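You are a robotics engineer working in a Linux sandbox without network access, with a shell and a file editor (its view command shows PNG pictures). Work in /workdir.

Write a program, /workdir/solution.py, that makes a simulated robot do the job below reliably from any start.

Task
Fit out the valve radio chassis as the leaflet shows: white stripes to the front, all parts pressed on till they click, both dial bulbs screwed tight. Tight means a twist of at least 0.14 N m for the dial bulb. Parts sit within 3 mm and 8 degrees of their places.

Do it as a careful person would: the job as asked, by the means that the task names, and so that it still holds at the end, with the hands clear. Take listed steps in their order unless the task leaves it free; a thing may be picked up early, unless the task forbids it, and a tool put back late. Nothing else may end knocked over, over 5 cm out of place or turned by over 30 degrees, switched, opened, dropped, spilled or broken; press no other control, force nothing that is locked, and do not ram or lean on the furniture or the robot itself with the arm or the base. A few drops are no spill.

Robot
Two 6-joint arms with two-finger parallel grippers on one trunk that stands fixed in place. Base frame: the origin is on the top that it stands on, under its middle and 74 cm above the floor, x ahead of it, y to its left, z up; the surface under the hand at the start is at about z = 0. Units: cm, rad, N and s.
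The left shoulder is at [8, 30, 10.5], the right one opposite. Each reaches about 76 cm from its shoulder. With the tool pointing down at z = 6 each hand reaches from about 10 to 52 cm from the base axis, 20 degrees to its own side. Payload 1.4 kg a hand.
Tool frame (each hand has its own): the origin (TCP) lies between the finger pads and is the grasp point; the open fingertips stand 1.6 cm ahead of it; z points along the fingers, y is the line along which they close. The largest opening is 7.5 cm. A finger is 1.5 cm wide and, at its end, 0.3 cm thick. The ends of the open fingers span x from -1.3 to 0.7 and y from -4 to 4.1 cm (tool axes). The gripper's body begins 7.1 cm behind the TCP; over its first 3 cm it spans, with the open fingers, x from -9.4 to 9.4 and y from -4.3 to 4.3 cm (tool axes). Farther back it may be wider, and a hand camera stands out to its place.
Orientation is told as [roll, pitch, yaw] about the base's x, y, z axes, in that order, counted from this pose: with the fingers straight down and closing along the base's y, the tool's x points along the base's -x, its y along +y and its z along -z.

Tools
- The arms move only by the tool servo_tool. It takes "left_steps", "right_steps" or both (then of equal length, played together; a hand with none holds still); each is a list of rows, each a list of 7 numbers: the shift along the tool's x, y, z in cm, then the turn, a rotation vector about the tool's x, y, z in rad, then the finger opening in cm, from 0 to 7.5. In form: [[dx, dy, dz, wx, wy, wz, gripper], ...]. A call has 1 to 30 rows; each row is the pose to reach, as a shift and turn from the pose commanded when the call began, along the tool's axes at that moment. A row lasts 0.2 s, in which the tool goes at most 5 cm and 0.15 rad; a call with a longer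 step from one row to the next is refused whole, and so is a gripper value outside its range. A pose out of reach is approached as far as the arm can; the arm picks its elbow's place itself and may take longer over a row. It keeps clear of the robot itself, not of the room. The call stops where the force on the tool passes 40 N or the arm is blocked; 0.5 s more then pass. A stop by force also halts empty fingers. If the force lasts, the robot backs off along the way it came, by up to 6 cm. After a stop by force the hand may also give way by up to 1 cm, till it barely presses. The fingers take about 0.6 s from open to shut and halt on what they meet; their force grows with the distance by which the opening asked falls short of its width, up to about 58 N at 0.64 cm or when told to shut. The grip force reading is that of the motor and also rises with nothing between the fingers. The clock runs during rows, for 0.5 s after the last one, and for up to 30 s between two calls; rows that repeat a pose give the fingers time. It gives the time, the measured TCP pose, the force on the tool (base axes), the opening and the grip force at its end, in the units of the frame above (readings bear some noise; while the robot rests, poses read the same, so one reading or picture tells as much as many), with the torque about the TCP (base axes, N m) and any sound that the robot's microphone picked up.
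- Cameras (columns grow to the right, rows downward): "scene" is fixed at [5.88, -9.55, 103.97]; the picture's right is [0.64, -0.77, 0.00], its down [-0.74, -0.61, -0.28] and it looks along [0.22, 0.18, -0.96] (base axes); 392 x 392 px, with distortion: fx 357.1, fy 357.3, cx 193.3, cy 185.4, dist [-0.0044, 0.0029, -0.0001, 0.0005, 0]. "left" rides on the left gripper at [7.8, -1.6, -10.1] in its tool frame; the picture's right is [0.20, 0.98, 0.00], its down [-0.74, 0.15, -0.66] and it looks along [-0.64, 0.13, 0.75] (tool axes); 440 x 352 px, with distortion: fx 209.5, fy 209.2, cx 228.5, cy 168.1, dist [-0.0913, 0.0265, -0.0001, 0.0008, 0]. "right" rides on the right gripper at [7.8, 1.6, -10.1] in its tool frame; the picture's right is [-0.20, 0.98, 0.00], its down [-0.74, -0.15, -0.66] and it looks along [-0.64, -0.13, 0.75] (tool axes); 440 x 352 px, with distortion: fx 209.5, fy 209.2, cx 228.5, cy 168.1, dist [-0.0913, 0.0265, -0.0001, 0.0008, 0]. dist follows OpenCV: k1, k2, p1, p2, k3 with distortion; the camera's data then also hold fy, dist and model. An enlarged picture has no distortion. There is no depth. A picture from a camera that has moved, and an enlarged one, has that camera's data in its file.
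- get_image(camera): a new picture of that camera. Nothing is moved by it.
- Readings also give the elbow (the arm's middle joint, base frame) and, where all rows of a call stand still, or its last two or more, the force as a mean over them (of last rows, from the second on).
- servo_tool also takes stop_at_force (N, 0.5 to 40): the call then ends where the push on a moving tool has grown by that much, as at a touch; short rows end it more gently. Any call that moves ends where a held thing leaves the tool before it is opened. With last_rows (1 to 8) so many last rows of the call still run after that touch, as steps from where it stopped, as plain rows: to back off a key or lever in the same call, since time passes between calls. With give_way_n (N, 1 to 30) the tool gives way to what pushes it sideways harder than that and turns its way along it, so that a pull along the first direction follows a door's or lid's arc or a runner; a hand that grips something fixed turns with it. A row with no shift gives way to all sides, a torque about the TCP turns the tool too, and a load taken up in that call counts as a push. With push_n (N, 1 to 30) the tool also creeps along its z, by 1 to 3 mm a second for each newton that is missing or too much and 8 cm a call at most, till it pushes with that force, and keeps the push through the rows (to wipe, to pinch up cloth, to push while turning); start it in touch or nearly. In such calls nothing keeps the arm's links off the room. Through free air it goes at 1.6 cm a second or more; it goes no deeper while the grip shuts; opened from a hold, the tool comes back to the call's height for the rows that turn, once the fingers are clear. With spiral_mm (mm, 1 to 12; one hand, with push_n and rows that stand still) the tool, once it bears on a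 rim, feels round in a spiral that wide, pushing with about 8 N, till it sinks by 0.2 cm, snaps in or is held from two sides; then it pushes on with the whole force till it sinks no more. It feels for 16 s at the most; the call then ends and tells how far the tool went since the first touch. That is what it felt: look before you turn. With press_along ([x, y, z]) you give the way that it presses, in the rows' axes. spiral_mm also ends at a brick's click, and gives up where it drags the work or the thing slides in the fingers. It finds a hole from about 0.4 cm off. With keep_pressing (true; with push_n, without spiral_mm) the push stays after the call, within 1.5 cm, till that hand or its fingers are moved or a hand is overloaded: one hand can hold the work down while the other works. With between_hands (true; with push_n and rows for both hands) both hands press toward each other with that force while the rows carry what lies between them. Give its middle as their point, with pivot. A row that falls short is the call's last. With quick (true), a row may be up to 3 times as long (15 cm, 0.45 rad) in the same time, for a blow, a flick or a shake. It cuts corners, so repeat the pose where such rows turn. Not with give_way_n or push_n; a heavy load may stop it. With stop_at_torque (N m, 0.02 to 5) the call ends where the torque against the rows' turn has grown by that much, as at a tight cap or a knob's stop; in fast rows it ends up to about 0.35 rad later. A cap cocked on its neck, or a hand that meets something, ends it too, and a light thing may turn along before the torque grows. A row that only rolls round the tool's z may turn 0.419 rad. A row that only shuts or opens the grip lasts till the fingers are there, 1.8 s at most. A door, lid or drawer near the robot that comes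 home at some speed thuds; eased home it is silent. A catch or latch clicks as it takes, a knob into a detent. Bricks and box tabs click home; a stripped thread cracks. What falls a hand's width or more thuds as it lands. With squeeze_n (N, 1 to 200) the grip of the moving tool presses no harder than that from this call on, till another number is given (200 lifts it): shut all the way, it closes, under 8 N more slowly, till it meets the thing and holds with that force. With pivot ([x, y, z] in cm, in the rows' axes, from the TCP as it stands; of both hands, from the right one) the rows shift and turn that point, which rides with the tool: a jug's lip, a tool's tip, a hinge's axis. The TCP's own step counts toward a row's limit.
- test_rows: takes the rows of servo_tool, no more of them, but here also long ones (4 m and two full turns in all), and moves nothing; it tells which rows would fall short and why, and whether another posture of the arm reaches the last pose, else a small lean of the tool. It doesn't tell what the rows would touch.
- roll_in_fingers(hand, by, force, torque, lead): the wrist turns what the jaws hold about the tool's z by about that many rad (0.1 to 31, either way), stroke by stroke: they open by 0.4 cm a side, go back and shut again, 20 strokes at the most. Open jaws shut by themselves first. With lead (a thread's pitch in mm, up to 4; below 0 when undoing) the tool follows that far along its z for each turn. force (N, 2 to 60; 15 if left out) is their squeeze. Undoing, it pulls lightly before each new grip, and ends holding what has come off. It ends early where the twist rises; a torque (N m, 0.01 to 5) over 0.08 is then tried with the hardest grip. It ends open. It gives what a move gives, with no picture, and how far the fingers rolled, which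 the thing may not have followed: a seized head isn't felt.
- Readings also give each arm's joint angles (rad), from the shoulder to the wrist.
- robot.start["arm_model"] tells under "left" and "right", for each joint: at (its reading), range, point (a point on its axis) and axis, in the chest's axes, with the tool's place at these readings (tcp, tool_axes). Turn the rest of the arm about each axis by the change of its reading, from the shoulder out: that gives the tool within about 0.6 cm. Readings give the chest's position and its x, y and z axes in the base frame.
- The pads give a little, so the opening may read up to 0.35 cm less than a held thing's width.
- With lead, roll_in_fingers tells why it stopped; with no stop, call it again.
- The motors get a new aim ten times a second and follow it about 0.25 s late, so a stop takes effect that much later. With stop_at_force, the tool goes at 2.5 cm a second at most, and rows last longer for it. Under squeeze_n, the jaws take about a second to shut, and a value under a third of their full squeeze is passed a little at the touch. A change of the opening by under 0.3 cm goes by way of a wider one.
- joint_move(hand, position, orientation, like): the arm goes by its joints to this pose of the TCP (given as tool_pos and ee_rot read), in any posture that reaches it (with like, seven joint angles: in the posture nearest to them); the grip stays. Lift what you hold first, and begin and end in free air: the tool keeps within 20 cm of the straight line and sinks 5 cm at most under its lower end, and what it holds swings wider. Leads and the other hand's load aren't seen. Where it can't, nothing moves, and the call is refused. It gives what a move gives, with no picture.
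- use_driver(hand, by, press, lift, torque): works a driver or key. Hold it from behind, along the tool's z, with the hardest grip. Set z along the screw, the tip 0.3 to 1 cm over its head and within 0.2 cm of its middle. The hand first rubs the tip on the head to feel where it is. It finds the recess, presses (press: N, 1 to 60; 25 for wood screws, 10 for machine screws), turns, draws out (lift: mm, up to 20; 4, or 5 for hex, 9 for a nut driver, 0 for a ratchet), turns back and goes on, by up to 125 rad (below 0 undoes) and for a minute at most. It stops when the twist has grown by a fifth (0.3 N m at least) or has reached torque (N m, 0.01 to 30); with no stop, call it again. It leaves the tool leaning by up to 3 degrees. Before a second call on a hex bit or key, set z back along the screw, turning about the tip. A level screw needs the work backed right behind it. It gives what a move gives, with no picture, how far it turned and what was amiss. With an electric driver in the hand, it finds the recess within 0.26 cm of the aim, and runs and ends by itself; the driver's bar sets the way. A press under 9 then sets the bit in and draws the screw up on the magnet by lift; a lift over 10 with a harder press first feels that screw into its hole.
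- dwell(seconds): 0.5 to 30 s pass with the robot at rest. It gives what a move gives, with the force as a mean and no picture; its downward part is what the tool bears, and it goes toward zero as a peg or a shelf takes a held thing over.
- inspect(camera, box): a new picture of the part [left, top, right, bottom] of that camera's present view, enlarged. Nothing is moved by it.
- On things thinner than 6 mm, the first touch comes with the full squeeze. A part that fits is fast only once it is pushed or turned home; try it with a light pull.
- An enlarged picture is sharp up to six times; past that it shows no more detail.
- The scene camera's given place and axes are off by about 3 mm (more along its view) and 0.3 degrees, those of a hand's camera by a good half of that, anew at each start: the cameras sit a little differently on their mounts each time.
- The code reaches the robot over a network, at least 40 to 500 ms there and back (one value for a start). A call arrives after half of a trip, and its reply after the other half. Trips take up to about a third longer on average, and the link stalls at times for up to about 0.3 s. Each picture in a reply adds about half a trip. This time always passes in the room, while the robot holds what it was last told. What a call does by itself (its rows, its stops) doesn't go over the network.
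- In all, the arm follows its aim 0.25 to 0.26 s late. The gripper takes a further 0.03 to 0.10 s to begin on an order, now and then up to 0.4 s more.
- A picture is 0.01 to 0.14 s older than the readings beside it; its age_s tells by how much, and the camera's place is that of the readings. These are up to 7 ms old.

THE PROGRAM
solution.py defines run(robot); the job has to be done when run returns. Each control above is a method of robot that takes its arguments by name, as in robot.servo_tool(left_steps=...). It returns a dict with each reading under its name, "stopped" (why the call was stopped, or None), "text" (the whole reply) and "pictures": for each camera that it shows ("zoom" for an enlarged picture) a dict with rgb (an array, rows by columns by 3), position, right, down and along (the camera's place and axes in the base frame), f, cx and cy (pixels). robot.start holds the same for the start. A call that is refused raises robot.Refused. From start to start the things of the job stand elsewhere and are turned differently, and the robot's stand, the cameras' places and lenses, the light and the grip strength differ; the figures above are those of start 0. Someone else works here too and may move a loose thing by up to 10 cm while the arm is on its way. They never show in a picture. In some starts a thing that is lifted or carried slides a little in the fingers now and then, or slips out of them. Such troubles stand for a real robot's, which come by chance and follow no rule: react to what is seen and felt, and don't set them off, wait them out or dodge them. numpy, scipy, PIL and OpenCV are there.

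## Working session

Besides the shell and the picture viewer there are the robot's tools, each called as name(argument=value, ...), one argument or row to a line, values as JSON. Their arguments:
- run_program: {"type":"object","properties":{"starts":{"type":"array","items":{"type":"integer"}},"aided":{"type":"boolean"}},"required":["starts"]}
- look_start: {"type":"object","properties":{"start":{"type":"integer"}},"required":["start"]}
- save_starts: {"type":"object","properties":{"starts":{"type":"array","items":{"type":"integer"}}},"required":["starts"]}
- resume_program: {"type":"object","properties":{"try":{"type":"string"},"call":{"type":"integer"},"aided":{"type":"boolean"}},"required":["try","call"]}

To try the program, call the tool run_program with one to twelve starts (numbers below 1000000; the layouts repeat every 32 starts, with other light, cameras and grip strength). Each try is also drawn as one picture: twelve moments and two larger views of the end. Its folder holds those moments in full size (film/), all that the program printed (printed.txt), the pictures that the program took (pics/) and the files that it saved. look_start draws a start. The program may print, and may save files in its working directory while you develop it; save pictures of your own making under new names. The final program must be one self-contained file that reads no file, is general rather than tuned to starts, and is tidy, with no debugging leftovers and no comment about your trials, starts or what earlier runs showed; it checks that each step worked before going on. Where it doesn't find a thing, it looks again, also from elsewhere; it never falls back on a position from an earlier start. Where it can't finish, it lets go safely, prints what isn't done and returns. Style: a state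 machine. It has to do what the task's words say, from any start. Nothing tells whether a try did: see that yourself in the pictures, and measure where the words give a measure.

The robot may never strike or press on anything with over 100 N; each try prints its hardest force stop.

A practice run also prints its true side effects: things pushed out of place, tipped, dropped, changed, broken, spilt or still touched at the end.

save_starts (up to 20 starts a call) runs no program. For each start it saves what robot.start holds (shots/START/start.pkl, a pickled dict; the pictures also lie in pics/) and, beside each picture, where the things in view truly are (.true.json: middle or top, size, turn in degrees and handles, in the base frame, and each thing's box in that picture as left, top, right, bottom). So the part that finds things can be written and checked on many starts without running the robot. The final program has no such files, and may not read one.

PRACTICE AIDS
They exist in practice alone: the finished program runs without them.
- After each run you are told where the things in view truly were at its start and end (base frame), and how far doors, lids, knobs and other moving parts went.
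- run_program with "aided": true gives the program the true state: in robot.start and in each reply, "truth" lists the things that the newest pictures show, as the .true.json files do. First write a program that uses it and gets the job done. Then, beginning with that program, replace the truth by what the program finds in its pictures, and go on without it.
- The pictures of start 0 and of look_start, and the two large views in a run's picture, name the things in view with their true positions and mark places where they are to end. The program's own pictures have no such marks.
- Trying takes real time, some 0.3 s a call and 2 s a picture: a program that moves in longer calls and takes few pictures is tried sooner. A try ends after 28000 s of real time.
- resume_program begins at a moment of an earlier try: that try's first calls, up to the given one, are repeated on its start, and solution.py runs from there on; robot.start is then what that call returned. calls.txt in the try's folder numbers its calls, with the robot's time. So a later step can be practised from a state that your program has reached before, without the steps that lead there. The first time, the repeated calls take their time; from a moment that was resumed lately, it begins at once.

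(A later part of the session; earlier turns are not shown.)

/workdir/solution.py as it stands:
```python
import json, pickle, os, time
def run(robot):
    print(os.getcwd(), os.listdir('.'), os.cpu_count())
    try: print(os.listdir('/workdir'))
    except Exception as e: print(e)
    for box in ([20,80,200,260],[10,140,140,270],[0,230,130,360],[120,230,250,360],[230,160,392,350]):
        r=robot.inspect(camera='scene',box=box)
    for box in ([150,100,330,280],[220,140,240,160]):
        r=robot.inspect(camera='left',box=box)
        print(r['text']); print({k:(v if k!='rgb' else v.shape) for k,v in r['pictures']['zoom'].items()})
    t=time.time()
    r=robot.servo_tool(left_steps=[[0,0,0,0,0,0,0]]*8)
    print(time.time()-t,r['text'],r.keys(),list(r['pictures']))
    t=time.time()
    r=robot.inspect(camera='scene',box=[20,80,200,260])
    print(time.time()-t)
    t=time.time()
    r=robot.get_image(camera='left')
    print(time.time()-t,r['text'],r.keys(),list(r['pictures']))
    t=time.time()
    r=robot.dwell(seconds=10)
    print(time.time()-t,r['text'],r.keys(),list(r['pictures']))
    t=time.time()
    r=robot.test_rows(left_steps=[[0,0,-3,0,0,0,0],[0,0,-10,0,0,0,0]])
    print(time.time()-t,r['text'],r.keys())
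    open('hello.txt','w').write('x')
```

View /workdir/tmp/m.png

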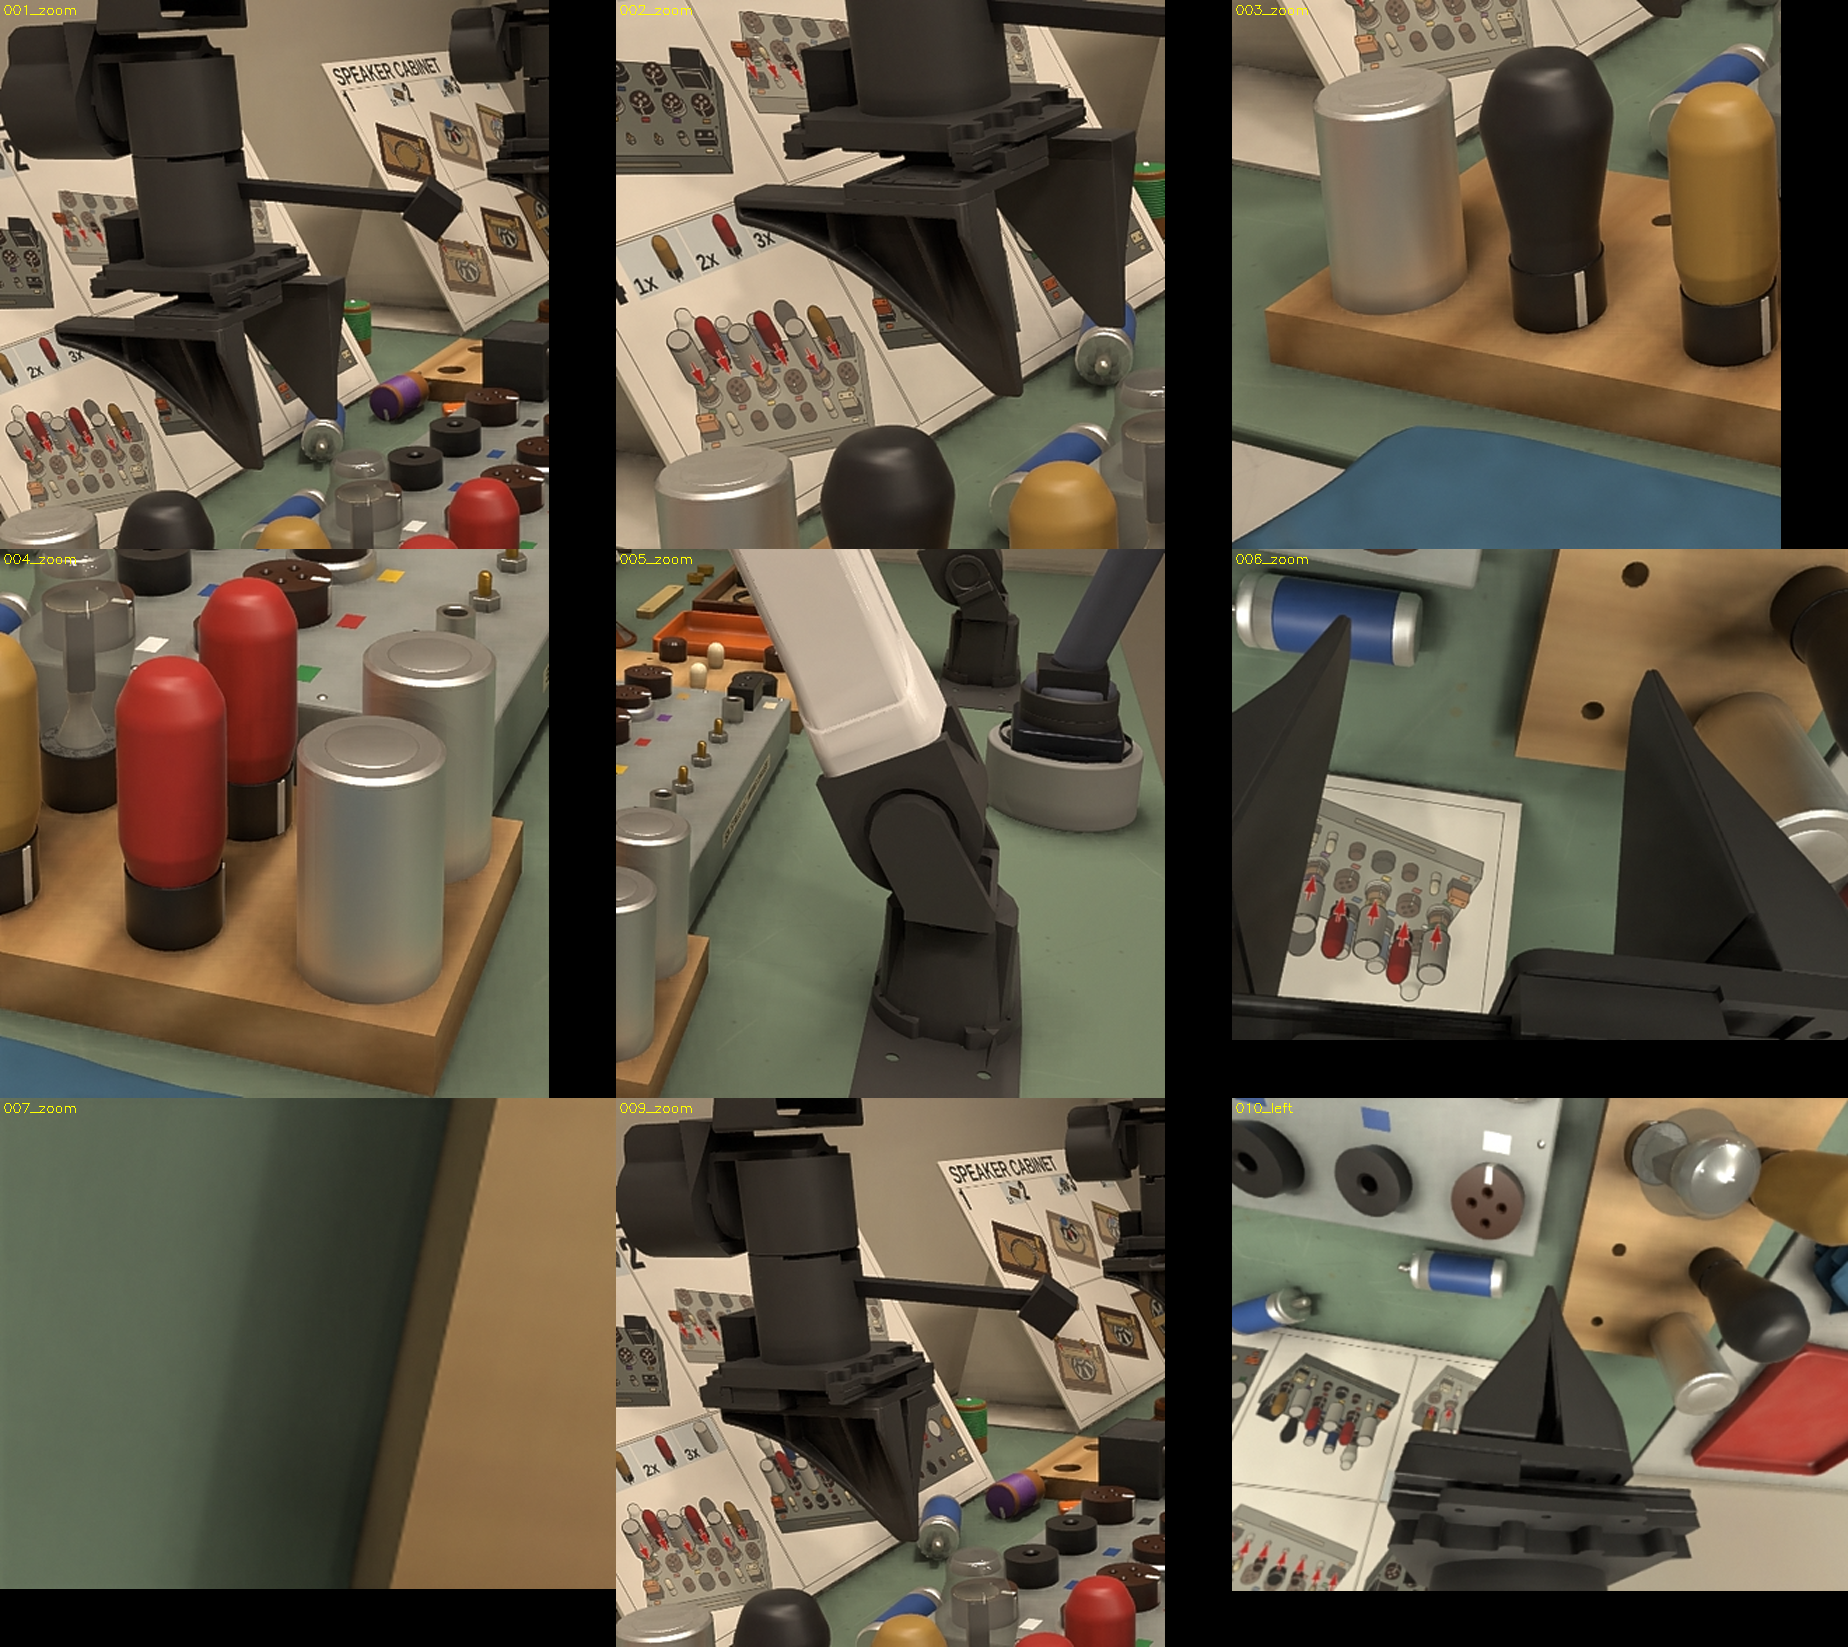

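```bash
cd /workdir; mkdir -p src exp; cat > src/a_geom.py <<'EOF'
import numpy as np
import cv2
from scipy.spatial.transform import Rotation

EX, EY, EZ = np.eye(3)
TOOL_DOWN = np.diag([-1.0, 1.0, -1.0])


def unit(v):
    return v / np.maximum(np.linalg.norm(v, axis=-1, keepdims=True), 1e-12)


def wrap(a):
    return (a + np.pi) % (2 * np.pi) - np.pi


def rot(v):
    return Rotation.from_rotvec(np.array(v, float)).as_matrix()


def rotvec(R):
    return Rotation.from_matrix(R).as_rotvec()


def rot_z(a):
    return rot(np.multiply.outer(a, EZ))


def rot_y(a):
    return rot(np.multiply.outer(a, EY))


def pose(R=np.eye(3), p=(0, 0, 0)):
    R, p = np.asarray(R, float), np.asarray(p, float)
    T = np.zeros(np.broadcast_shapes(R.shape[:-2], p.shape[:-1]) + (4, 4))
    T[..., :3, :3], T[..., :3, 3], T[..., 3, 3] = R, p, 1
    return T


def inv(T):
    R = np.swapaxes(T[..., :3, :3], -1, -2)
    return pose(R, -(R @ T[..., :3, 3:])[..., 0])


def apply(T, points):
    return np.asarray(points, float) @ np.swapaxes(T[..., :3, :3], -1, -2) + (T[..., None, :3, 3] if T.ndim > 2 else T[:3, 3])


def shifted(T, d):
    return pose(T[..., :3, :3], T[..., :3, 3] + d)


def blend(A, B, s):
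    s = np.asarray(s, float)[..., None]
    return pose(rot(s * rotvec(B[:3, :3] @ A[:3, :3].T)) @ A[:3, :3], A[:3, 3] + s * (B[:3, 3] - A[:3, 3]))


def apart(A, B):
    """Distance and angle between two poses."""
    return np.linalg.norm(A[:3, 3] - B[:3, 3]), np.linalg.norm(rotvec(A[:3, :3] @ B[:3, :3].T))


# ---------------------------------------------------------------- arm kinematics
# Joints are counted alike for both arms: swing, shoulder, elbow, wrist pitch, wrist yaw, roll.
SHOULDER_OUT, SHOULDER_Z, UPPER_ARM, FOREARM, FOREARM_BEND = 2.0, 10.5, 26.4, 25.224, 0.2402
WRIST_LINK, HAND_LENGTH, HAND_OFFSET = 7.406, 16.62, 4.41
JOINT_LOW = np.array([-2.58, -1.536, 0.035, -1.536, -1.536, -2.059])
JOINT_HIGH = np.array([2.58, 2.059, 3.054, 1.536, 1.536, 2.059])
ARM_BASE = {"left": np.array([6.0, 30.0, 0.0]), "right": np.array([6.0, -30.0, 0.0])}


def joints_from_reading(side, angles):
    s = -1.0 if side == "left" else 1.0
    return np.array([s * angles[0], angles[1], angles[3], angles[4], s * (angles[5] - np.pi / 2), s * angles[6]])


def arm_chain(side, q):
    """Tool pose, and a point and the axis of every joint, for joint angles of any leading shape."""
    q = np.asarray(q, float)
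    c, s = np.cos(q[..., :1]), np.sin(q[..., :1])
    out, across = c * EX + s * EY, c * EY - s * EX

    def in_plane(a):
        return np.sin(a) * out + np.cos(a) * EZ

    pitch = np.cumsum(q[..., 1:4], axis=-1)
    shoulder = ARM_BASE[side] + SHOULDER_OUT * out + SHOULDER_Z * EZ
    elbow = shoulder + UPPER_ARM * in_plane(pitch[..., :1])
    wrist = elbow + FOREARM * in_plane(pitch[..., 1:2] - FOREARM_BEND)
    ahead, under = in_plane(pitch[..., 2:]), in_plane(pitch[..., 2:] + np.pi / 2)
    centre = wrist + WRIST_LINK * ahead
    z = np.cos(q[..., 4:5]) * ahead + np.sin(q[..., 4:5]) * np.cross(under, ahead)
    x = np.cos(q[..., 5:]) * under + np.sin(q[..., 5:]) * np.cross(z, under)
    T = pose(np.stack([x, np.cross(z, x), z], -1), centre + HAND_LENGTH * z + HAND_OFFSET * x)
    zero = np.zeros_like(out)
    return (T, np.stack([zero + ARM_BASE[side], shoulder, elbow, wrist, centre, centre], -2),
            np.stack([zero + EZ, across, across, across, under, z], -2))


def forward(side, q):
    return arm_chain(side, q)[0]


def inverse(side, T):
    """Joint angles for tool poses, and how far they stay inside their ranges (below 0: out of reach)."""
    x, z = T[..., :3, 0], T[..., :3, 2]
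    centre = T[..., :3, 3] - HAND_LENGTH * z - HAND_OFFSET * x - ARM_BASE[side]
    swing = np.arctan2(centre[..., 1], centre[..., 0])
    c, s = np.cos(swing)[..., None], np.sin(swing)[..., None]
    out, across = c * EX + s * EY, c * EY - s * EX
    pitch = np.arctan2((z * out).sum(-1), z[..., 2]) % (2 * np.pi)
    yaw = -np.arcsin(np.clip((z * across).sum(-1), -1, 1))
    under = np.cos(pitch)[..., None] * out - np.sin(pitch)[..., None] * EZ
    roll = np.arctan2((x * np.cross(z, under)).sum(-1), (x * under).sum(-1))
    radius = np.hypot(centre[..., 0], centre[..., 1])
    r = radius - SHOULDER_OUT - WRIST_LINK * np.sin(pitch)
    h = centre[..., 2] - SHOULDER_Z - WRIST_LINK * np.cos(pitch)
    cosine = (r * r + h * h - UPPER_ARM ** 2 - FOREARM ** 2) / (2 * UPPER_ARM * FOREARM)
    bend = np.arccos(np.clip(cosine, -1, 1))
    shoulder = np.arctan2(r, h) - np.arctan2(FOREARM * np.sin(bend), UPPER_ARM + FOREARM * np.cos(bend))
    elbow = bend + FOREARM_BEND
    q = np.stack([swing, shoulder, elbow, pitch - shoulder - elbow, yaw, roll], -1)
    margin = np.minimum(q - JOINT_LOW, JOINT_HIGH - q).min(-1)
    return q, np.minimum(margin, np.minimum(bend - 0.25, (radius - 5.0) / 20))


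def jacobian(side, q, point=None):
    """Shift (cm) of a point on the tool and turn (rad) of the tool, in base axes, for each joint."""
    T, points, axes = arm_chain(side, q)
    point = T[:3, 3] if point is None else point
    return np.vstack([np.cross(axes, point - points).T, axes.T])


def pose_from_reading(side, reply):
    R = Rotation.from_euler("xyz", reply[side + "_ee_rot"]).as_matrix() @ TOOL_DOWN
    return pose(R, reply[side + "_tool_pos"])
EOF
python3 - <<'EOF'
exec(open('/workdir/src/a_geom.py').read())
import pickle,os
np.set_printoptions(precision=4,suppress=True,linewidth=150)
for s in [0,1,5,22,14]:
    d=pickle.load(open(f'/workdir/shots/{s}/start.pkl','rb'))
    for side in ('left','right'):
        m=d['arm_model'][side]
        q=joints_from_reading(side,m['at'])
        T=forward(side,q)
        Tm=pose(np.array(m['tool_axes']).T,np.array(m['tcp'])+[0,0,10.5])
        Tr=pose_from_reading(side,d)
        print(s,side,(T-Tm)[:3,3],rotvec(T[:3,:3]@Tm[:3,:3].T),(Tr-Tm)[:3,3],rotvec(Tr[:3,:3]@Tm[:3,:3].T),np.abs(inverse(side,T)[0]-q).max())
        p=d['pictures'][side]; C=pose(np.array([p['right'],p['down'],p['along']]).T,p['position'])
        if s in (0,22): print((inv(Tr)@C)[:3], p['f'],p['cx'],p['cy'],p['dist'])
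EOF
```

```text
0 left [-0.0095 -0.0071  0.007 ] [-0.0001 -0.0002 -0.0001] [-0.01  0.    0.  ] [0.0003 0.0004 0.0005] 6.661338147750939e-16
[[ 0.2034 -0.7377 -0.6438  7.8037]
 [ 0.9791  0.1537  0.1332 -1.6346]
 [ 0.0007 -0.6575  0.7535 -9.9859]] 209.5 228.5 168.1 [-0.0913  0.0265 -0.0001  0.0008  0.    ]
0 right [-0.0109 -0.0024  0.0038] [ 0.      0.     -0.0001] [-0.01 -0.02  0.  ] [ 0.0003 -0.0005 -0.0002] 1.1102230246251565e-15
[[ -0.2021  -0.7384  -0.6434   7.7394]
 [  0.9794  -0.1524  -0.1328   1.5882]
 [ -0.      -0.6568   0.754  -10.0534]] 209.5 228.5 168.1 [-0.0913  0.0265 -0.0001  0.0008  0.    ]
1 left [-0.0033  0.0055  0.0032] [ 0.0001  0.     -0.    ] [-0.01  0.    0.  ] [-0.0004  0.0002 -0.001 ] 6.661338147750939e-16
1 right [-0.012   0.005   0.0082] [-0.0001 -0.      0.0001] [ 0.   -0.01  0.  ] [0.     0.0009 0.0007] 6.661338147750939e-16
5 left [-0.007   0.0015  0.0001] [-0.0001  0.      0.0001] [ 0.   -0.01  0.02] [-0.001   0.0005 -0.    ] 4.440892098500626e-16
5 right [-0.0132  0.0042 -0.0003] [0.     0.0001 0.0001] [ 0.   -0.01  0.02] [ 0.0008 -0.0007  0.0013] 6.661338147750939e-16
22 left [-0.0082 -0.0038 -0.0029] [ 0.0001 -0.0001 -0.    ] [ 0.    0.01 -0.02] [ 0.0001 -0.0003 -0.0003] 2.7755575615628914e-16
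[[  0.2048  -0.7377  -0.6433   7.7992]
 [  0.9788   0.1536   0.1353  -1.6711]
 [ -0.001   -0.6574   0.7536 -10.    ]] 209.5 228.5 168.1 [-0.0913  0.0265 -0.0001  0.0008  0.    ]
22 right [-0.0075  0.0034  0.0025] [-0.     -0.0001 -0.    ] [0. 0. 0.] [-0.0003 -0.001  -0.0001] 4.440892098500626e-16
[[ -0.2013  -0.7389  -0.643    7.7372]
 [  0.9795  -0.1526  -0.1313   1.5755]
 [ -0.0012  -0.6563   0.7545 -10.0515]] 209.5 228.5 168.1 [-0.0913  0.0265 -0.0001  0.0008  0.    ]
14 left [-0.0031  0.0001  0.0039] [-0.     -0.0002  0.    ] [-0.01 -0.01  0.02] [ 0.0004 -0.0005 -0.0006] 6.661338147750939e-16
14 right [-0.0123 -0.0061  0.0017] [-0.      0.0001  0.    ] [0.01 0.   0.  ] [-0.0003 -0.0005  0.0002] 6.661338147750939e-16
```

```bash
cd /workdir; sed -i 's/7.406, 16.62, 4.41/7.406, 16.625, 4.40/' src/a_geom.py; python3 - <<'EOF'
exec(open('/workdir/src/a_geom.py').read())
import pickle,os
np.set_printoptions(precision=3,suppress=True,linewidth=190)
for s in sorted(map(int,os.listdir('shots')))[:14]:
    d=pickle.load(open(f'/workdir/shots/{s}/start.pkl','rb'))
    o=[]
    for side in ('left','right'):
        m=d['arm_model'][side]
        T=forward(side,joints_from_reading(side,m['at']))
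        p=d['pictures'][side]; C=pose(np.array([p['right'],p['down'],p['along']]).T,p['position'])
        X=inv(T)@C
        o+=[X[:3,3],rotvec(X[:3,:3]),p['f'],p['cx']]
    print(s,*o)
EOF
cat > src/x_exp.py <<'EOF'
import pickle, time
np.set_printoptions(precision=3,suppress=True,linewidth=190)
def tool_rot(yaw=0.,tilt=0.):
    return rot_z(yaw)@rot_y(-tilt)@TOOL_DOWN
class Rec:
    def __init__(s,robot):
        s.robot=robot; s.log=[]; s.cmd={}; s.grip={'left':7.5,'right':7.5}; s.last=robot.start
        for side in ('left','right'): s.cmd[side]=pose_from_reading(side,robot.start)
    def call(s,name,**kw):
        r=getattr(s.robot,name)(**kw)
        if 'clock' in r: s.last=r
        s.log.append((name,kw,r,{k:v.copy() for k,v in s.cmd.items()}))
        return r
    def meas(s,side): return pose_from_reading(side,s.last)
    def q(s,side): return joints_from_reading(side,s.last[side+'_joint angles'])
    def jm(s,side,T):
        s.cmd[side]=T
        return s.call('joint_move',hand=side,position=T[:3,3].tolist(),orientation=Rotation.from_matrix(T[:3,:3]@TOOL_DOWN).as_euler('xyz').tolist())
    def rows(s,side,poses,grip=None,**kw):
        if grip is not None: s.grip[side]=grip
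        for k in range(0,len(poses),30):
            rows=[]
            for T in poses[k:k+30]:
                D=inv(s.cmd[side])@T
                rows.append([*D[:3,3].tolist(),*rotvec(D[:3,:3]).tolist(),s.grip[side]])
            s.cmd[side]=T
            r=s.call('servo_tool',**{side+'_steps':rows},**kw)
        return r
    def go(s,side,T,step=2.5,turn=0.1,hold=0,**kw):
        d,a=apart(s.cmd[side],T); n=max(1,int(np.ceil(max(d/step,a/turn))))
        return s.rows(side,list(blend(s.cmd[side],T,np.arange(1,n+1)/n))+[T]*hold,**kw)
    def save(s): pickle.dump((s.robot.start,s.log),open('log.pkl','wb'))
EOF
cat > exp/e1.py <<'EOF'
def run(robot):
    R=Rec(robot); side='left'
    print('t0',time.time())
    def show(tag):
        qc=inverse(side,R.cmd[side])[0]; qm=inverse(side,R.meas(side))[0]
        print(tag,R.last['clock'],'dq',(qm-qc)*1000,'dp',R.meas(side)[:3,3]-R.cmd[side][:3,3],'F',R.last[side+'_force'],R.last['stopped'])
    try:
        T=R.cmd[side]; a=np.arctan2(T[1,3]-30,T[0,3]-6)
        R.go(side,pose(rot(np.cross(-EZ,[np.cos(a),np.sin(a),0])*0.6)@T[:3,:3],T[:3,3]+[3,0,10])); show('up')
        r=R.jm(side,pose(tool_rot(-0.5,0.5),[35,15,20])); show('jm'); print(r['text'])
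        R.call('dwell',seconds=1); show('dwell')
        R.call('dwell',seconds=3); show('dwell')
        T0=pose(tool_rot(-0.3,0.3),[32,14,13])
        R.go(side,T0); show('go')
        R.call('dwell',seconds=1); show('dwell')
        q0=inverse(side,T0)[0]
        for j in range(6):
            for d in (0.04,0.045,0.05,0.045,0.04,0.03,0.02,0.01,0,-0.04,0):
                q=q0.copy(); q[j]+=d
                R.go(side,forward(side,q)); show(f'j{j} {d}')
        for yaw,tilt,p in [(0,0,[34,20,12]),(-0.4,0,[34,12,12]),(-0.8,0,[34,4,12]),(0.8,0,[32,14,12]),(-1.6,0,[30,14,12]),(-2.3,0,[28,14,12]),(0,0.4,[36,22,15]),(-0.4,0.4,[36,10,15]),(-0.8,0.4,[36,0,15]),(-0.4,0.7,[36,12,18]),(-0.4,0.7,[44,5,25]),(0,0.1,[26,20,12]),(0,0.1,[26,10,12]),(0,0.1,[26,2,12])]:
            T=pose(tool_rot(yaw,tilt),p)
            q1=inverse(side,R.cmd[side])[0]; q2,m=inverse(side,T)
            if m<0: print('no',yaw,tilt,p); continue
            n=int(np.abs(q2-q1).max()/0.06)+2
            R.rows(side,list(forward(side,q1+(q2-q1)*np.arange(1,n+1)[:,None]/n)),); show(f'view {yaw} {tilt} {p}')
            R.call('get_image',camera=side)
            R.call('inspect',camera=side,box=[130,10,330,170])
    finally:
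        R.save(); print('t1',time.time())
EOF
cat src/a_geom.py src/x_exp.py exp/e1.py > solution.py
```

```text
0 [ 7.807 -1.636 -9.988] [-0.6   -0.488  1.303] 209.5 228.5 [  7.754   1.568 -10.051] [-0.516 -0.633  1.689] 209.5 228.5
1 [  7.793  -1.6   -10.023] [-0.599 -0.489  1.303] 209.5 228.5 [  7.784   1.595 -10.077] [-0.515 -0.634  1.689] 209.5 228.5
2 [  7.771  -1.585 -10.049] [-0.599 -0.49   1.303] 209.5 228.5 [  7.795   1.587 -10.075] [-0.515 -0.635  1.689] 209.5 228.5
3 [  7.796  -1.599 -10.028] [-0.599 -0.487  1.304] 209.5 228.5 [  7.751   1.605 -10.097] [-0.514 -0.631  1.69 ] 209.5 228.5
4 [ 7.782 -1.644 -9.974] [-0.601 -0.489  1.303] 209.5 228.5 [  7.751   1.569 -10.083] [-0.516 -0.634  1.69 ] 209.5 228.5
5 [  7.797  -1.603 -10.024] [-0.601 -0.488  1.304] 209.5 228.5 [  7.796   1.577 -10.068] [-0.517 -0.633  1.691] 209.5 228.5
6 [ 7.742 -1.606 -9.999] [-0.6   -0.489  1.304] 209.5 228.5 [  7.765   1.632 -10.087] [-0.515 -0.634  1.69 ] 209.5 228.5
7 [ 7.743 -1.632 -9.983] [-0.598 -0.488  1.304] 209.5 228.5 [  7.73    1.598 -10.074] [-0.513 -0.633  1.691] 209.5 228.5
8 [ 7.788 -1.581 -9.976] [-0.6   -0.488  1.303] 209.5 228.5 [  7.78    1.579 -10.053] [-0.516 -0.633  1.689] 209.5 228.5
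9 [ 7.748 -1.624 -9.972] [-0.6   -0.488  1.305] 209.5 228.5 [  7.74    1.618 -10.062] [-0.516 -0.632  1.691] 209.5 228.5
10 [ 7.744 -1.568 -9.992] [-0.599 -0.487  1.303] 209.5 228.5 [  7.779   1.637 -10.049] [-0.515 -0.632  1.69 ] 209.5 228.5
12 [  7.742  -1.583 -10.028] [-0.599 -0.487  1.303] 209.5 228.5 [  7.785   1.629 -10.074] [-0.514 -0.632  1.689] 209.5 228.5
13 [ 7.771 -1.583 -9.983] [-0.597 -0.487  1.303] 209.5 228.5 [  7.778   1.618 -10.097] [-0.512 -0.632  1.688] 209.5 228.5
14 [ 7.754 -1.624 -9.981] [-0.598 -0.488  1.304] 209.5 228.5 [  7.716   1.627 -10.089] [-0.514 -0.633  1.69 ] 209.5 228.5
```

run_program(
  starts=[5,9,22],
)

```text
start 5: the program ran to its end; ended at 128 s after 116 calls; force stops 0; side effects: none; picture: runs/006_start5/film.png
truly, at the start (base frame, cm): valve radio chassis middle [30.0, 12.0, 4.4], turned -90.0 degrees; red valve middle [27.0, 40.7, 5.8], turned -71.0 degrees; red valve middle [26.9, 33.7, 5.8], turned -116.0 degrees; gold valve middle [33.4, 40.7, 5.8], turned -106.0 degrees; clear glass valve middle [33.3, 33.7, 6.2], turned -61.0 degrees; black valve middle [39.8, 40.6, 6.0], turned -121.0 degrees; green coil middle [45.1, -3.3, 3.1], turned 108.0 degrees; yellow coil middle [61.1, -17.1, 3.1], turned 55.0 degrees; purple coil middle [47.4, 5.5, 3.1], turned 80.0 degrees; screening can middle [46.2, 40.5, 5.6], turned -91.0 degrees; screening can middle [20.6, 40.8, 5.6], turned -91.0 degrees; screening can middle [20.5, 33.8, 5.6], turned -91.0 degrees; blue capacitor middle [55.0, 37.6, 1.5], turned -141.0 degrees; blue capacitor middle [46.8, 13.8, 1.5], turned -123.0 degrees; dial bulb middle [26.4, -11.6, 2.7], turned -85.0 degrees; dial bulb middle [27.0, -18.6, 2.7], turned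 -85.0 degrees
truly, at the end (base frame, cm): valve radio chassis middle [30.0, 12.0, 4.4], turned -90.0 degrees; red valve middle [27.0, 40.7, 5.8], turned -71.0 degrees; red valve middle [26.9, 33.7, 5.8], turned -116.0 degrees; gold valve middle [33.4, 40.7, 5.8], turned -106.0 degrees; clear glass valve middle [33.3, 33.7, 6.2], turned -61.0 degrees; black valve middle [39.8, 40.6, 6.0], turned -121.0 degrees; green coil middle [45.1, -3.3, 3.1], turned 108.0 degrees; yellow coil middle [61.1, -17.1, 3.1], turned 55.0 degrees; purple coil middle [47.4, 5.5, 3.1], turned 80.0 degrees; screening can middle [46.2, 40.5, 5.6], turned -91.0 degrees; screening can middle [20.6, 40.8, 5.6], turned -91.0 degrees; screening can middle [20.5, 33.8, 5.6], turned -91.0 degrees; blue capacitor middle [55.0, 37.6, 1.5], turned -141.0 degrees; blue capacitor middle [46.8, 13.8, 1.5], turned -123.0 degrees; dial bulb middle [26.4, -11.6, 2.7], turned -85.0 degrees; dial bulb middle [27.0, -18.6, 2.7], turned -85.0 degrees
0.025 0.023 0.049] F [0.1, -1.5, 1.0] None
j5 0.03 66.4 dq [ 0.894 -1.542 -0.146 -0.035 -2.626  8.217] dp [0.049 0.094 0.049] F [0.8, -0.2, 0.0] None
j5 0.02 67.2 dq [ 0.838 -0.456 -0.612  0.445 -2.261  5.678] dp [0.043 0.076 0.03 ] F [0.2, -0.6, 0.2] None
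j5 0.01 68.1 dq [ 0.092 -0.362 -0.712  0.507 -2.475 14.961] dp [0.047 0.098 0.03 ] F [0.0, -0.7, 0.0] None
j5 0 69.0 dq [-0.61  -2.004 -0.442  0.2   -3.661 12.948] dp [0.04 0.09 0.07] F [0.3, 0.2, -0.3] None
j5 -0.04 69.9 dq [-0.461 -1.142  0.53  -0.506 -3.854 12.91 ] dp [0.039 0.099 0.019] F [0.5, 0.0, -0.4] None
j5 0 70.8 dq [-1.55  -0.66  -1.157  0.704 -3.737 -4.261] dp [ 0.01 -0.01  0.05] F [-0.7, 0.8, 0.0] None
view 0 0 [34, 20, 12] 72.6 dq [ -5.417 -11.359  10.794  -6.609  -7.385   6.587] dp [-0.13  0.03  0.05] F [-1.1, -0.9, -0.6] None
view -0.4 0 [34, 12, 12] 75.0 dq [  3.843 -14.852  11.427  -5.146  -3.396  -7.151] dp [-0.05  0.21  0.2 ] F [-4.1, 3.3, -2.3] None
view -0.8 0 [34, 4, 12] 77.7 dq [  4.712 -10.872   8.794  -2.918   0.18  -10.288] dp [0.   0.18 0.2 ] F [-4.1, 3.1, -2.0] None
view 0.8 0 [32, 14, 12] 83.5 dq [ -2.604  15.196 -14.049  12.651  -3.103   8.389] dp [ 0.01 -0.02 -0.09] F [3.4, -1.3, 1.1] None
view -1.6 0 [30, 14, 12] 92.7 dq [-0.23   9.781 -5.797  3.051 -0.715 -6.245] dp [ 0.04 -0.05 -0.12] F [0.6, -0.3, 0.4] None
view -2.3 0 [28, 14, 12] 96.5 dq [ 8.367  8.122 -6.528  3.396  0.317 -1.632] dp [ 0.19  0.12 -0.04] F [-0.4, 0.7, -1.2] None
view 0 0.4 [36, 22, 15] 104.5 dq [-7.663 13.023  7.151 10.159  3.234  2.736] dp [-0.41 -0.17 -0.64] F [-0.5, 0.2, -1.4] None
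view -0.4 0.4 [36, 10, 15] 107.2 dq [  7.394 -12.094  14.878   0.205  -4.932  -3.559] dp [-0.13  0.49 -0.04] F [-1.8, 0.9, -1.8] None
view -0.8 0.4 [36, 0, 15] 109.9 dq [  4.444 -17.068  22.167  -8.146  -5.313  -7.889] dp [-0.06  0.4   0.06] F [-3.5, 3.9, -2.0] None
view -0.4 0.7 [36, 12, 18] 113.5 dq [-4.846 10.583 -9.355 10.262  5.054  6.545] dp [-0.09 -0.21 -0.13] F [1.5, -1.5, 1.1] None
view -0.4 0.7 [44, 5, 25] 117.7 dq [  5.398 -12.161  15.563 -11.89    8.125   9.84 ] dp [0.01 0.18 0.12] F [-2.4, 2.3, -3.1] None
view 0 0.1 [26, 20, 12] 122.3 dq [-9.374 10.26  -9.98  -4.25  -5.916  1.777] dp [ 0.28 -0.24  0.01] F [-0.3, -1.3, -0.9] None
view 0 0.1 [26, 10, 12] 125.0 dq [  7.938 -10.597   9.956  -1.975  12.245  10.018] dp [-0.14  0.19  0.06] F [-1.9, 2.1, -0.1] None
view 0 0.1 [26, 2, 12] 127.4 dq [  7.81  -13.156  11.205  -2.795  13.039  10.063] dp [-0.09  0.23  0.18] F [-3.4, 3.6, -3.2] None
t1 1797880639.2725923

start 9: the program ran to its end; ended at 141 s after 116 calls; force stops 0; side effects: none; picture: runs/006_start9/film.png
truly, at the start (base frame, cm): valve radio chassis middle [30.0, 12.0, 4.4], turned -90.0 degrees; red valve middle [25.0, 42.0, 5.8], turned -70.0 degrees; red valve middle [24.9, 35.0, 5.8], turned -115.0 degrees; gold valve middle [31.4, 41.9, 5.8], turned -105.0 degrees; clear glass valve middle [31.3, 34.9, 6.2], turned -60.0 degrees; black valve middle [37.8, 41.9, 6.0], turned -120.0 degrees; green coil middle [48.7, 9.8, 3.1], turned -148.0 degrees; yellow coil middle [48.4, -1.1, 3.1], turned -173.0 degrees; purple coil middle [59.7, -15.3, 3.1], turned -86.0 degrees; screening can middle [44.2, 41.9, 5.6], turned -90.0 degrees; screening can middle [18.6, 42.0, 5.6], turned -90.0 degrees; screening can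 middle [18.5, 35.0, 5.6], turned -90.0 degrees; blue capacitor middle [5.1, 14.9, 1.5], turned 112.0 degrees; blue capacitor middle [48.0, 20.1, 1.5], turned 120.0 degrees; dial bulb middle [28.4, -10.0, 2.7], turned -90.0 degrees; dial bulb middle [28.4, -17.0, 2.7], turned -90.0 degrees
truly, at the end (base frame, cm): valve radio chassis middle [30.0, 12.0, 4.4], turned -90.0 degrees; red valve middle [25.0, 42.0, 5.8], turned -70.0 degrees; red valve middle [24.9, 35.0, 5.8], turned -115.0 degrees; gold valve middle [31.4, 41.9, 5.8], turned -105.0 degrees; clear glass valve middle [31.3, 34.9, 6.2], turned -60.0 degrees; black valve middle [37.8, 41.9, 6.0], turned -120.0 degrees; green coil middle [48.7, 9.8, 3.1], turned -148.0 degrees; yellow coil middle [48.4, -1.1, 3.1], turned -173.0 degrees; purple coil middle [59.7, -15.3, 3.1], turned -86.0 degrees; screening can middle [44.2, 41.9, 5.6], turned -90.0 degrees; screening can middle [18.6, 42.0, 5.6], turned -90.0 degrees; blue capacitor middle [5.1, 14.9, 1.5], turned 112.0 degrees; blue capacitor middle [48.0, 20.1, 1.5], turned 120.0 degrees; dial bulb middle [28.4, -10.0, 2.7], turned -90.0 degrees; dial bulb middle [28.4, -17.0, 2.7], turned -90.0 degrees; brown fluted knob middle [34.3, -11.1, 3.0], turned 34.0 degrees
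.089] F [0.3, -0.1, -0.5] None
j5 0.03 72.7 dq [-1.316 -0.127 -2.864 -1.091 -5.845  6.251] dp [0.119 0.024 0.089] F [-0.1, 0.3, 0.2] None
j5 0.02 73.7 dq [ 0.65   0.834 -3.974  0.006 -5.139 11.388] dp [0.153 0.086 0.09 ] F [0.2, 0.7, 0.2] None
j5 0.01 74.7 dq [-2.021 -0.38  -3.083 -0.241 -6.291  5.519] dp [0.097 0.018 0.1  ] F [-0.4, 0.6, 0.3] None
j5 0 75.6 dq [-2.72  -1.569 -1.778 -1.276 -6.426  6.336] dp [0.08 0.01 0.1 ] F [-0.2, -0.9, 1.2] None
j5 -0.04 76.6 dq [-2.456  0.134 -3.629  3.313 -7.213  8.066] dp [0.039 0.069 0.089] F [-1.2, -0.2, 0.2] None
j5 0 77.6 dq [-0.369  0.353 -4.009  4.645 -3.872 -3.295] dp [0.01 0.04 0.09] F [1.4, -0.3, 1.1] None
view 0 0 [34, 20, 12] 79.6 dq [ -6.974  -7.576  11.209  -9.895 -10.286   2.022] dp [-0.06 -0.01 -0.08] F [-3.7, 0.6, -2.2] None
view -0.4 0 [34, 12, 12] 82.4 dq [  6.875 -15.071  20.741 -10.611  -0.765  -2.123] dp [-0.08  0.32 -0.01] F [-4.2, 2.8, -1.9] None
view -0.8 0 [34, 4, 12] 85.4 dq [  1.484 -12.869  13.305  -7.431   0.257  -9.517] dp [-0.07  0.08  0.16] F [-1.6, 3.4, -1.7] None
view 0.8 0 [32, 14, 12] 91.7 dq [-7.055 10.53  -6.892 10.173 -3.042  3.938] dp [-0.16 -0.1  -0.13] F [0.2, -0.8, -0.7] None
view -1.6 0 [30, 14, 12] 101.5 dq [ 5.375  9.29  -6.435  6.994 -0.997 -6.655] dp [ 0.07  0.14 -0.08] F [1.0, -1.1, 1.3] None
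view -2.3 0 [28, 14, 12] 105.5 dq [  0.953   8.201  -4.819   5.667  -0.343 -11.053] dp [-0.02  0.06 -0.08] F [0.9, -0.2, 0.4] None
view 0 0.4 [36, 22, 15] 114.2 dq [-3.504  5.919  7.853  8.045  7.862 10.244] dp [-0.39 -0.09 -0.45] F [-1.1, 1.4, -1.5] None
view -0.4 0.4 [36, 10, 15] 117.2 dq [  1.973 -13.387  16.048  10.098  -7.928  -3.789] dp [-0.43  0.52 -0.08] F [-1.4, 1.1, -1.0] None
view -0.8 0.4 [36, 0, 15] 120.2 dq [  0.737 -10.792   9.447  -3.737 -12.972  -9.463] dp [0.04 0.25 0.17] F [-2.5, 2.5, -1.6] None
view -0.4 0.7 [36, 12, 18] 124.2 dq [ -4.835  11.413 -12.141  13.903   7.667   5.602] dp [-0.13 -0.24 -0.1 ] F [3.5, -2.6, 2.7] None
view -0.4 0.7 [44, 5, 25] 128.8 dq [  3.618 -13.591  16.068  -9.169   9.62    7.485] dp [-0.12  0.13  0.13] F [-3.2, 3.0, -2.9] None
view 0 0.1 [26, 20, 12] 133.9 dq [ -0.426  10.163 -11.214  -8.992  -9.64   10.927] dp [ 0.53 -0.02  0.03] F [1.6, -0.6, 1.1] None
view 0 0.1 [26, 10, 12] 136.9 dq [  2.717 -10.448  13.41   -5.598   7.608   4.848] dp [-0.19  0.12 -0.04] F [-2.8, 2.3, -1.7] None
view 0 0.1 [26, 2, 12] 139.7 dq [  2.766 -11.034  11.265  -8.338   6.66    5.344] dp [-0.06  0.07  0.09] F [-1.2, 2.6, -1.2] None
t1 1797880652.2764425

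start 22: the program ran to its end; ended at 112 s after 116 calls; force stops 0; side effects: none; picture: runs/006_start22/film.png
truly, at the start (base frame, cm): valve radio chassis middle [25.0, 12.0, 4.4], turned -90.0 degrees; red valve middle [23.4, 41.0, 5.8], turned -70.0 degrees; red valve middle [23.4, 34.0, 5.8], turned -115.0 degrees; gold valve middle [29.8, 41.0, 5.8], turned -105.0 degrees; clear glass valve middle [29.8, 34.0, 6.2], turned -60.0 degrees; black valve middle [36.2, 41.0, 6.0], turned -120.0 degrees; green coil middle [57.5, -22.3, 3.1], turned -157.0 degrees; yellow coil middle [43.5, -0.5, 1.5], turned 176.0 degrees; purple coil middle [53.6, -15.7, 3.1], turned 140.0 degrees; screening can middle [42.6, 41.0, 5.6], turned -90.0 degrees; screening can middle [17.0, 41.0, 5.6], turned -90.0 degrees; screening can middle [17.0, 34.0, 5.6], turned -90.0 degrees; blue capacitor middle [40.8, 22.9, 1.5], turned -174.0 degrees; blue capacitor middle [58.1, 40.9, 1.5], turned -27.0 degrees; dial bulb middle [23.0, -10.1, 2.7], turned -89.0 degrees; dial bulb middle [23.1, -17.1, 2.7], turned -89.0 degrees
truly, at the end (base frame, cm): valve radio chassis middle [25.0, 12.0, 4.4], turned -90.0 degrees; red valve middle [23.4, 41.0, 5.8], turned -70.0 degrees; gold valve middle [29.8, 41.0, 5.8], turned -105.0 degrees; clear glass valve middle [29.8, 34.0, 6.2], turned -60.0 degrees; black valve middle [36.2, 41.0, 6.0], turned -120.0 degrees; green coil middle [57.5, -22.3, 3.1], turned -157.0 degrees; yellow coil middle [43.5, -0.5, 1.5], turned 176.0 degrees; purple coil middle [53.6, -15.7, 3.1], turned 140.0 degrees; screening can middle [42.6, 41.0, 5.6], turned -90.0 degrees; screening can middle [17.0, 41.0, 5.6], turned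 -90.0 degrees; blue capacitor middle [40.8, 22.9, 1.5], turned -174.0 degrees; blue capacitor middle [58.1, 40.9, 1.5], turned -27.0 degrees; dial bulb middle [23.0, -10.1, 2.7], turned -89.0 degrees; dial bulb middle [23.1, -17.1, 2.7], turned -89.0 degrees; brown fluted knob middle [19.4, -12.7, 3.0], turned -27.0 degrees; brown fluted knob middle [16.7, -17.2, 3.0], turned -89.0 degrees
.065 -0.057  0.119] F [0.5, 0.4, 0.0] None
j5 0.03 58.2 dq [-0.943  0.307 -4.675  1.175 -0.429  6.564] dp [ 0.069 -0.036  0.119] F [0.2, -0.7, 0.5] None
j5 0.02 59.0 dq [-0.856  0.798 -5.703  2.622  0.536  6.088] dp [ 0.053 -0.044  0.13 ] F [0.0, 0.0, 0.0] None
j5 0.01 59.8 dq [-0.264  0.752 -5.656  2.467  1.428  6.162] dp [ 0.057 -0.042  0.13 ] F [0.0, 0.6, -0.4] None
j5 0 60.6 dq [-0.054 -1.047 -3.427  2.03   1.517  6.816] dp [ 0.02 -0.01  0.12] F [-1.3, 0.1, -0.3] None
j5 -0.04 61.4 dq [-0.057 -1.825 -2.776  0.241  0.246 12.606] dp [0.059 0.019 0.129] F [0.7, -0.2, -0.4] None
j5 0 62.1 dq [ 0.133 -1.303 -2.142 -0.976  1.1   -2.401] dp [ 0.05 -0.06  0.1 ] F [0.5, 0.1, 0.1] None
view 0 0 [34, 20, 12] 63.9 dq [ -4.656 -13.196  15.877  -9.322  -9.268  11.344] dp [-0.17  0.12 -0.02] F [-3.2, -0.4, -0.6] None
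view -0.4 0 [34, 12, 12] 65.9 dq [  6.491 -11.086  12.719  -4.595  -0.475  -7.509] dp [-0.06  0.26  0.06] F [-3.5, 2.8, -2.6] None
view -0.8 0 [34, 4, 12] 68.1 dq [  5.362 -14.836  14.885  -7.044   0.285  -5.639] dp [0.01 0.23 0.2 ] F [-4.0, 3.5, -2.2] None
view 0.8 0 [32, 14, 12] 73.5 dq [-6.275 12.133 -9.245  7.165 -1.716 11.726] dp [-0.06 -0.13 -0.12] F [1.9, -1.2, 1.2] None
view -1.6 0 [30, 14, 12] 82.2 dq [  4.517  13.581 -11.641   4.463   0.068  -7.492] dp [ 0.19 -0.02 -0.09] F [1.8, -0.7, -0.4] None
view -2.3 0 [28, 14, 12] 85.4 dq [ 6.075 10.435 -6.867  2.419  0.394 -3.924] dp [ 0.17  0.05 -0.09] F [1.2, 0.1, 0.1] None
view 0 0.4 [36, 22, 15] 92.9 dq [-5.819  8.427 11.979  7.613  3.883 11.205] dp [-0.46 -0.07 -0.64] F [0.0, -0.7, -1.9] None
view -0.4 0.4 [36, 10, 15] 95.0 dq [  5.823 -14.628  17.931   4.578  -3.741  -8.164] dp [-0.33  0.51 -0.07] F [-3.0, 2.1, -1.9] None
view -0.8 0.4 [36, 0, 15] 97.2 dq [  4.133 -17.138  19.061  -4.984  -9.219 -10.015] dp [-0.04  0.44  0.14] F [0.1, 0.0, 0.4] None
view -0.4 0.7 [36, 12, 18] 100.3 dq [-5.585  6.165 -7.834 11.017  5.862  9.287] dp [-0.17 -0.19 -0.05] F [1.4, -2.5, 1.4] None
view -0.4 0.7 [44, 5, 25] 104.1 dq [  4.807 -11.922  13.273  -7.775   8.004  11.402] dp [-0.05  0.2   0.14] F [-3.4, 1.8, -3.7] None
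view 0 0.1 [26, 20, 12] 108.2 dq [ -7.525   9.303 -11.813  -5.061  -7.754   8.737] dp [ 0.37 -0.17  0.07] F [1.9, -0.9, 1.3] None
view 0 0.1 [26, 10, 12] 110.3 dq [ 5.368 -8.69  12.75  -4.958  7.182 10.365] dp [-0.13  0.2  -0.07] F [-0.9, 2.2, -2.0] None
view 0 0.1 [26, 2, 12] 112.3 dq [ 5.811 -7.167  7.232 -2.183  6.961 10.906] dp [-0.01  0.19  0.07] F [-1.8, 3.2, -1.1] None
t1 1797880629.862778
```

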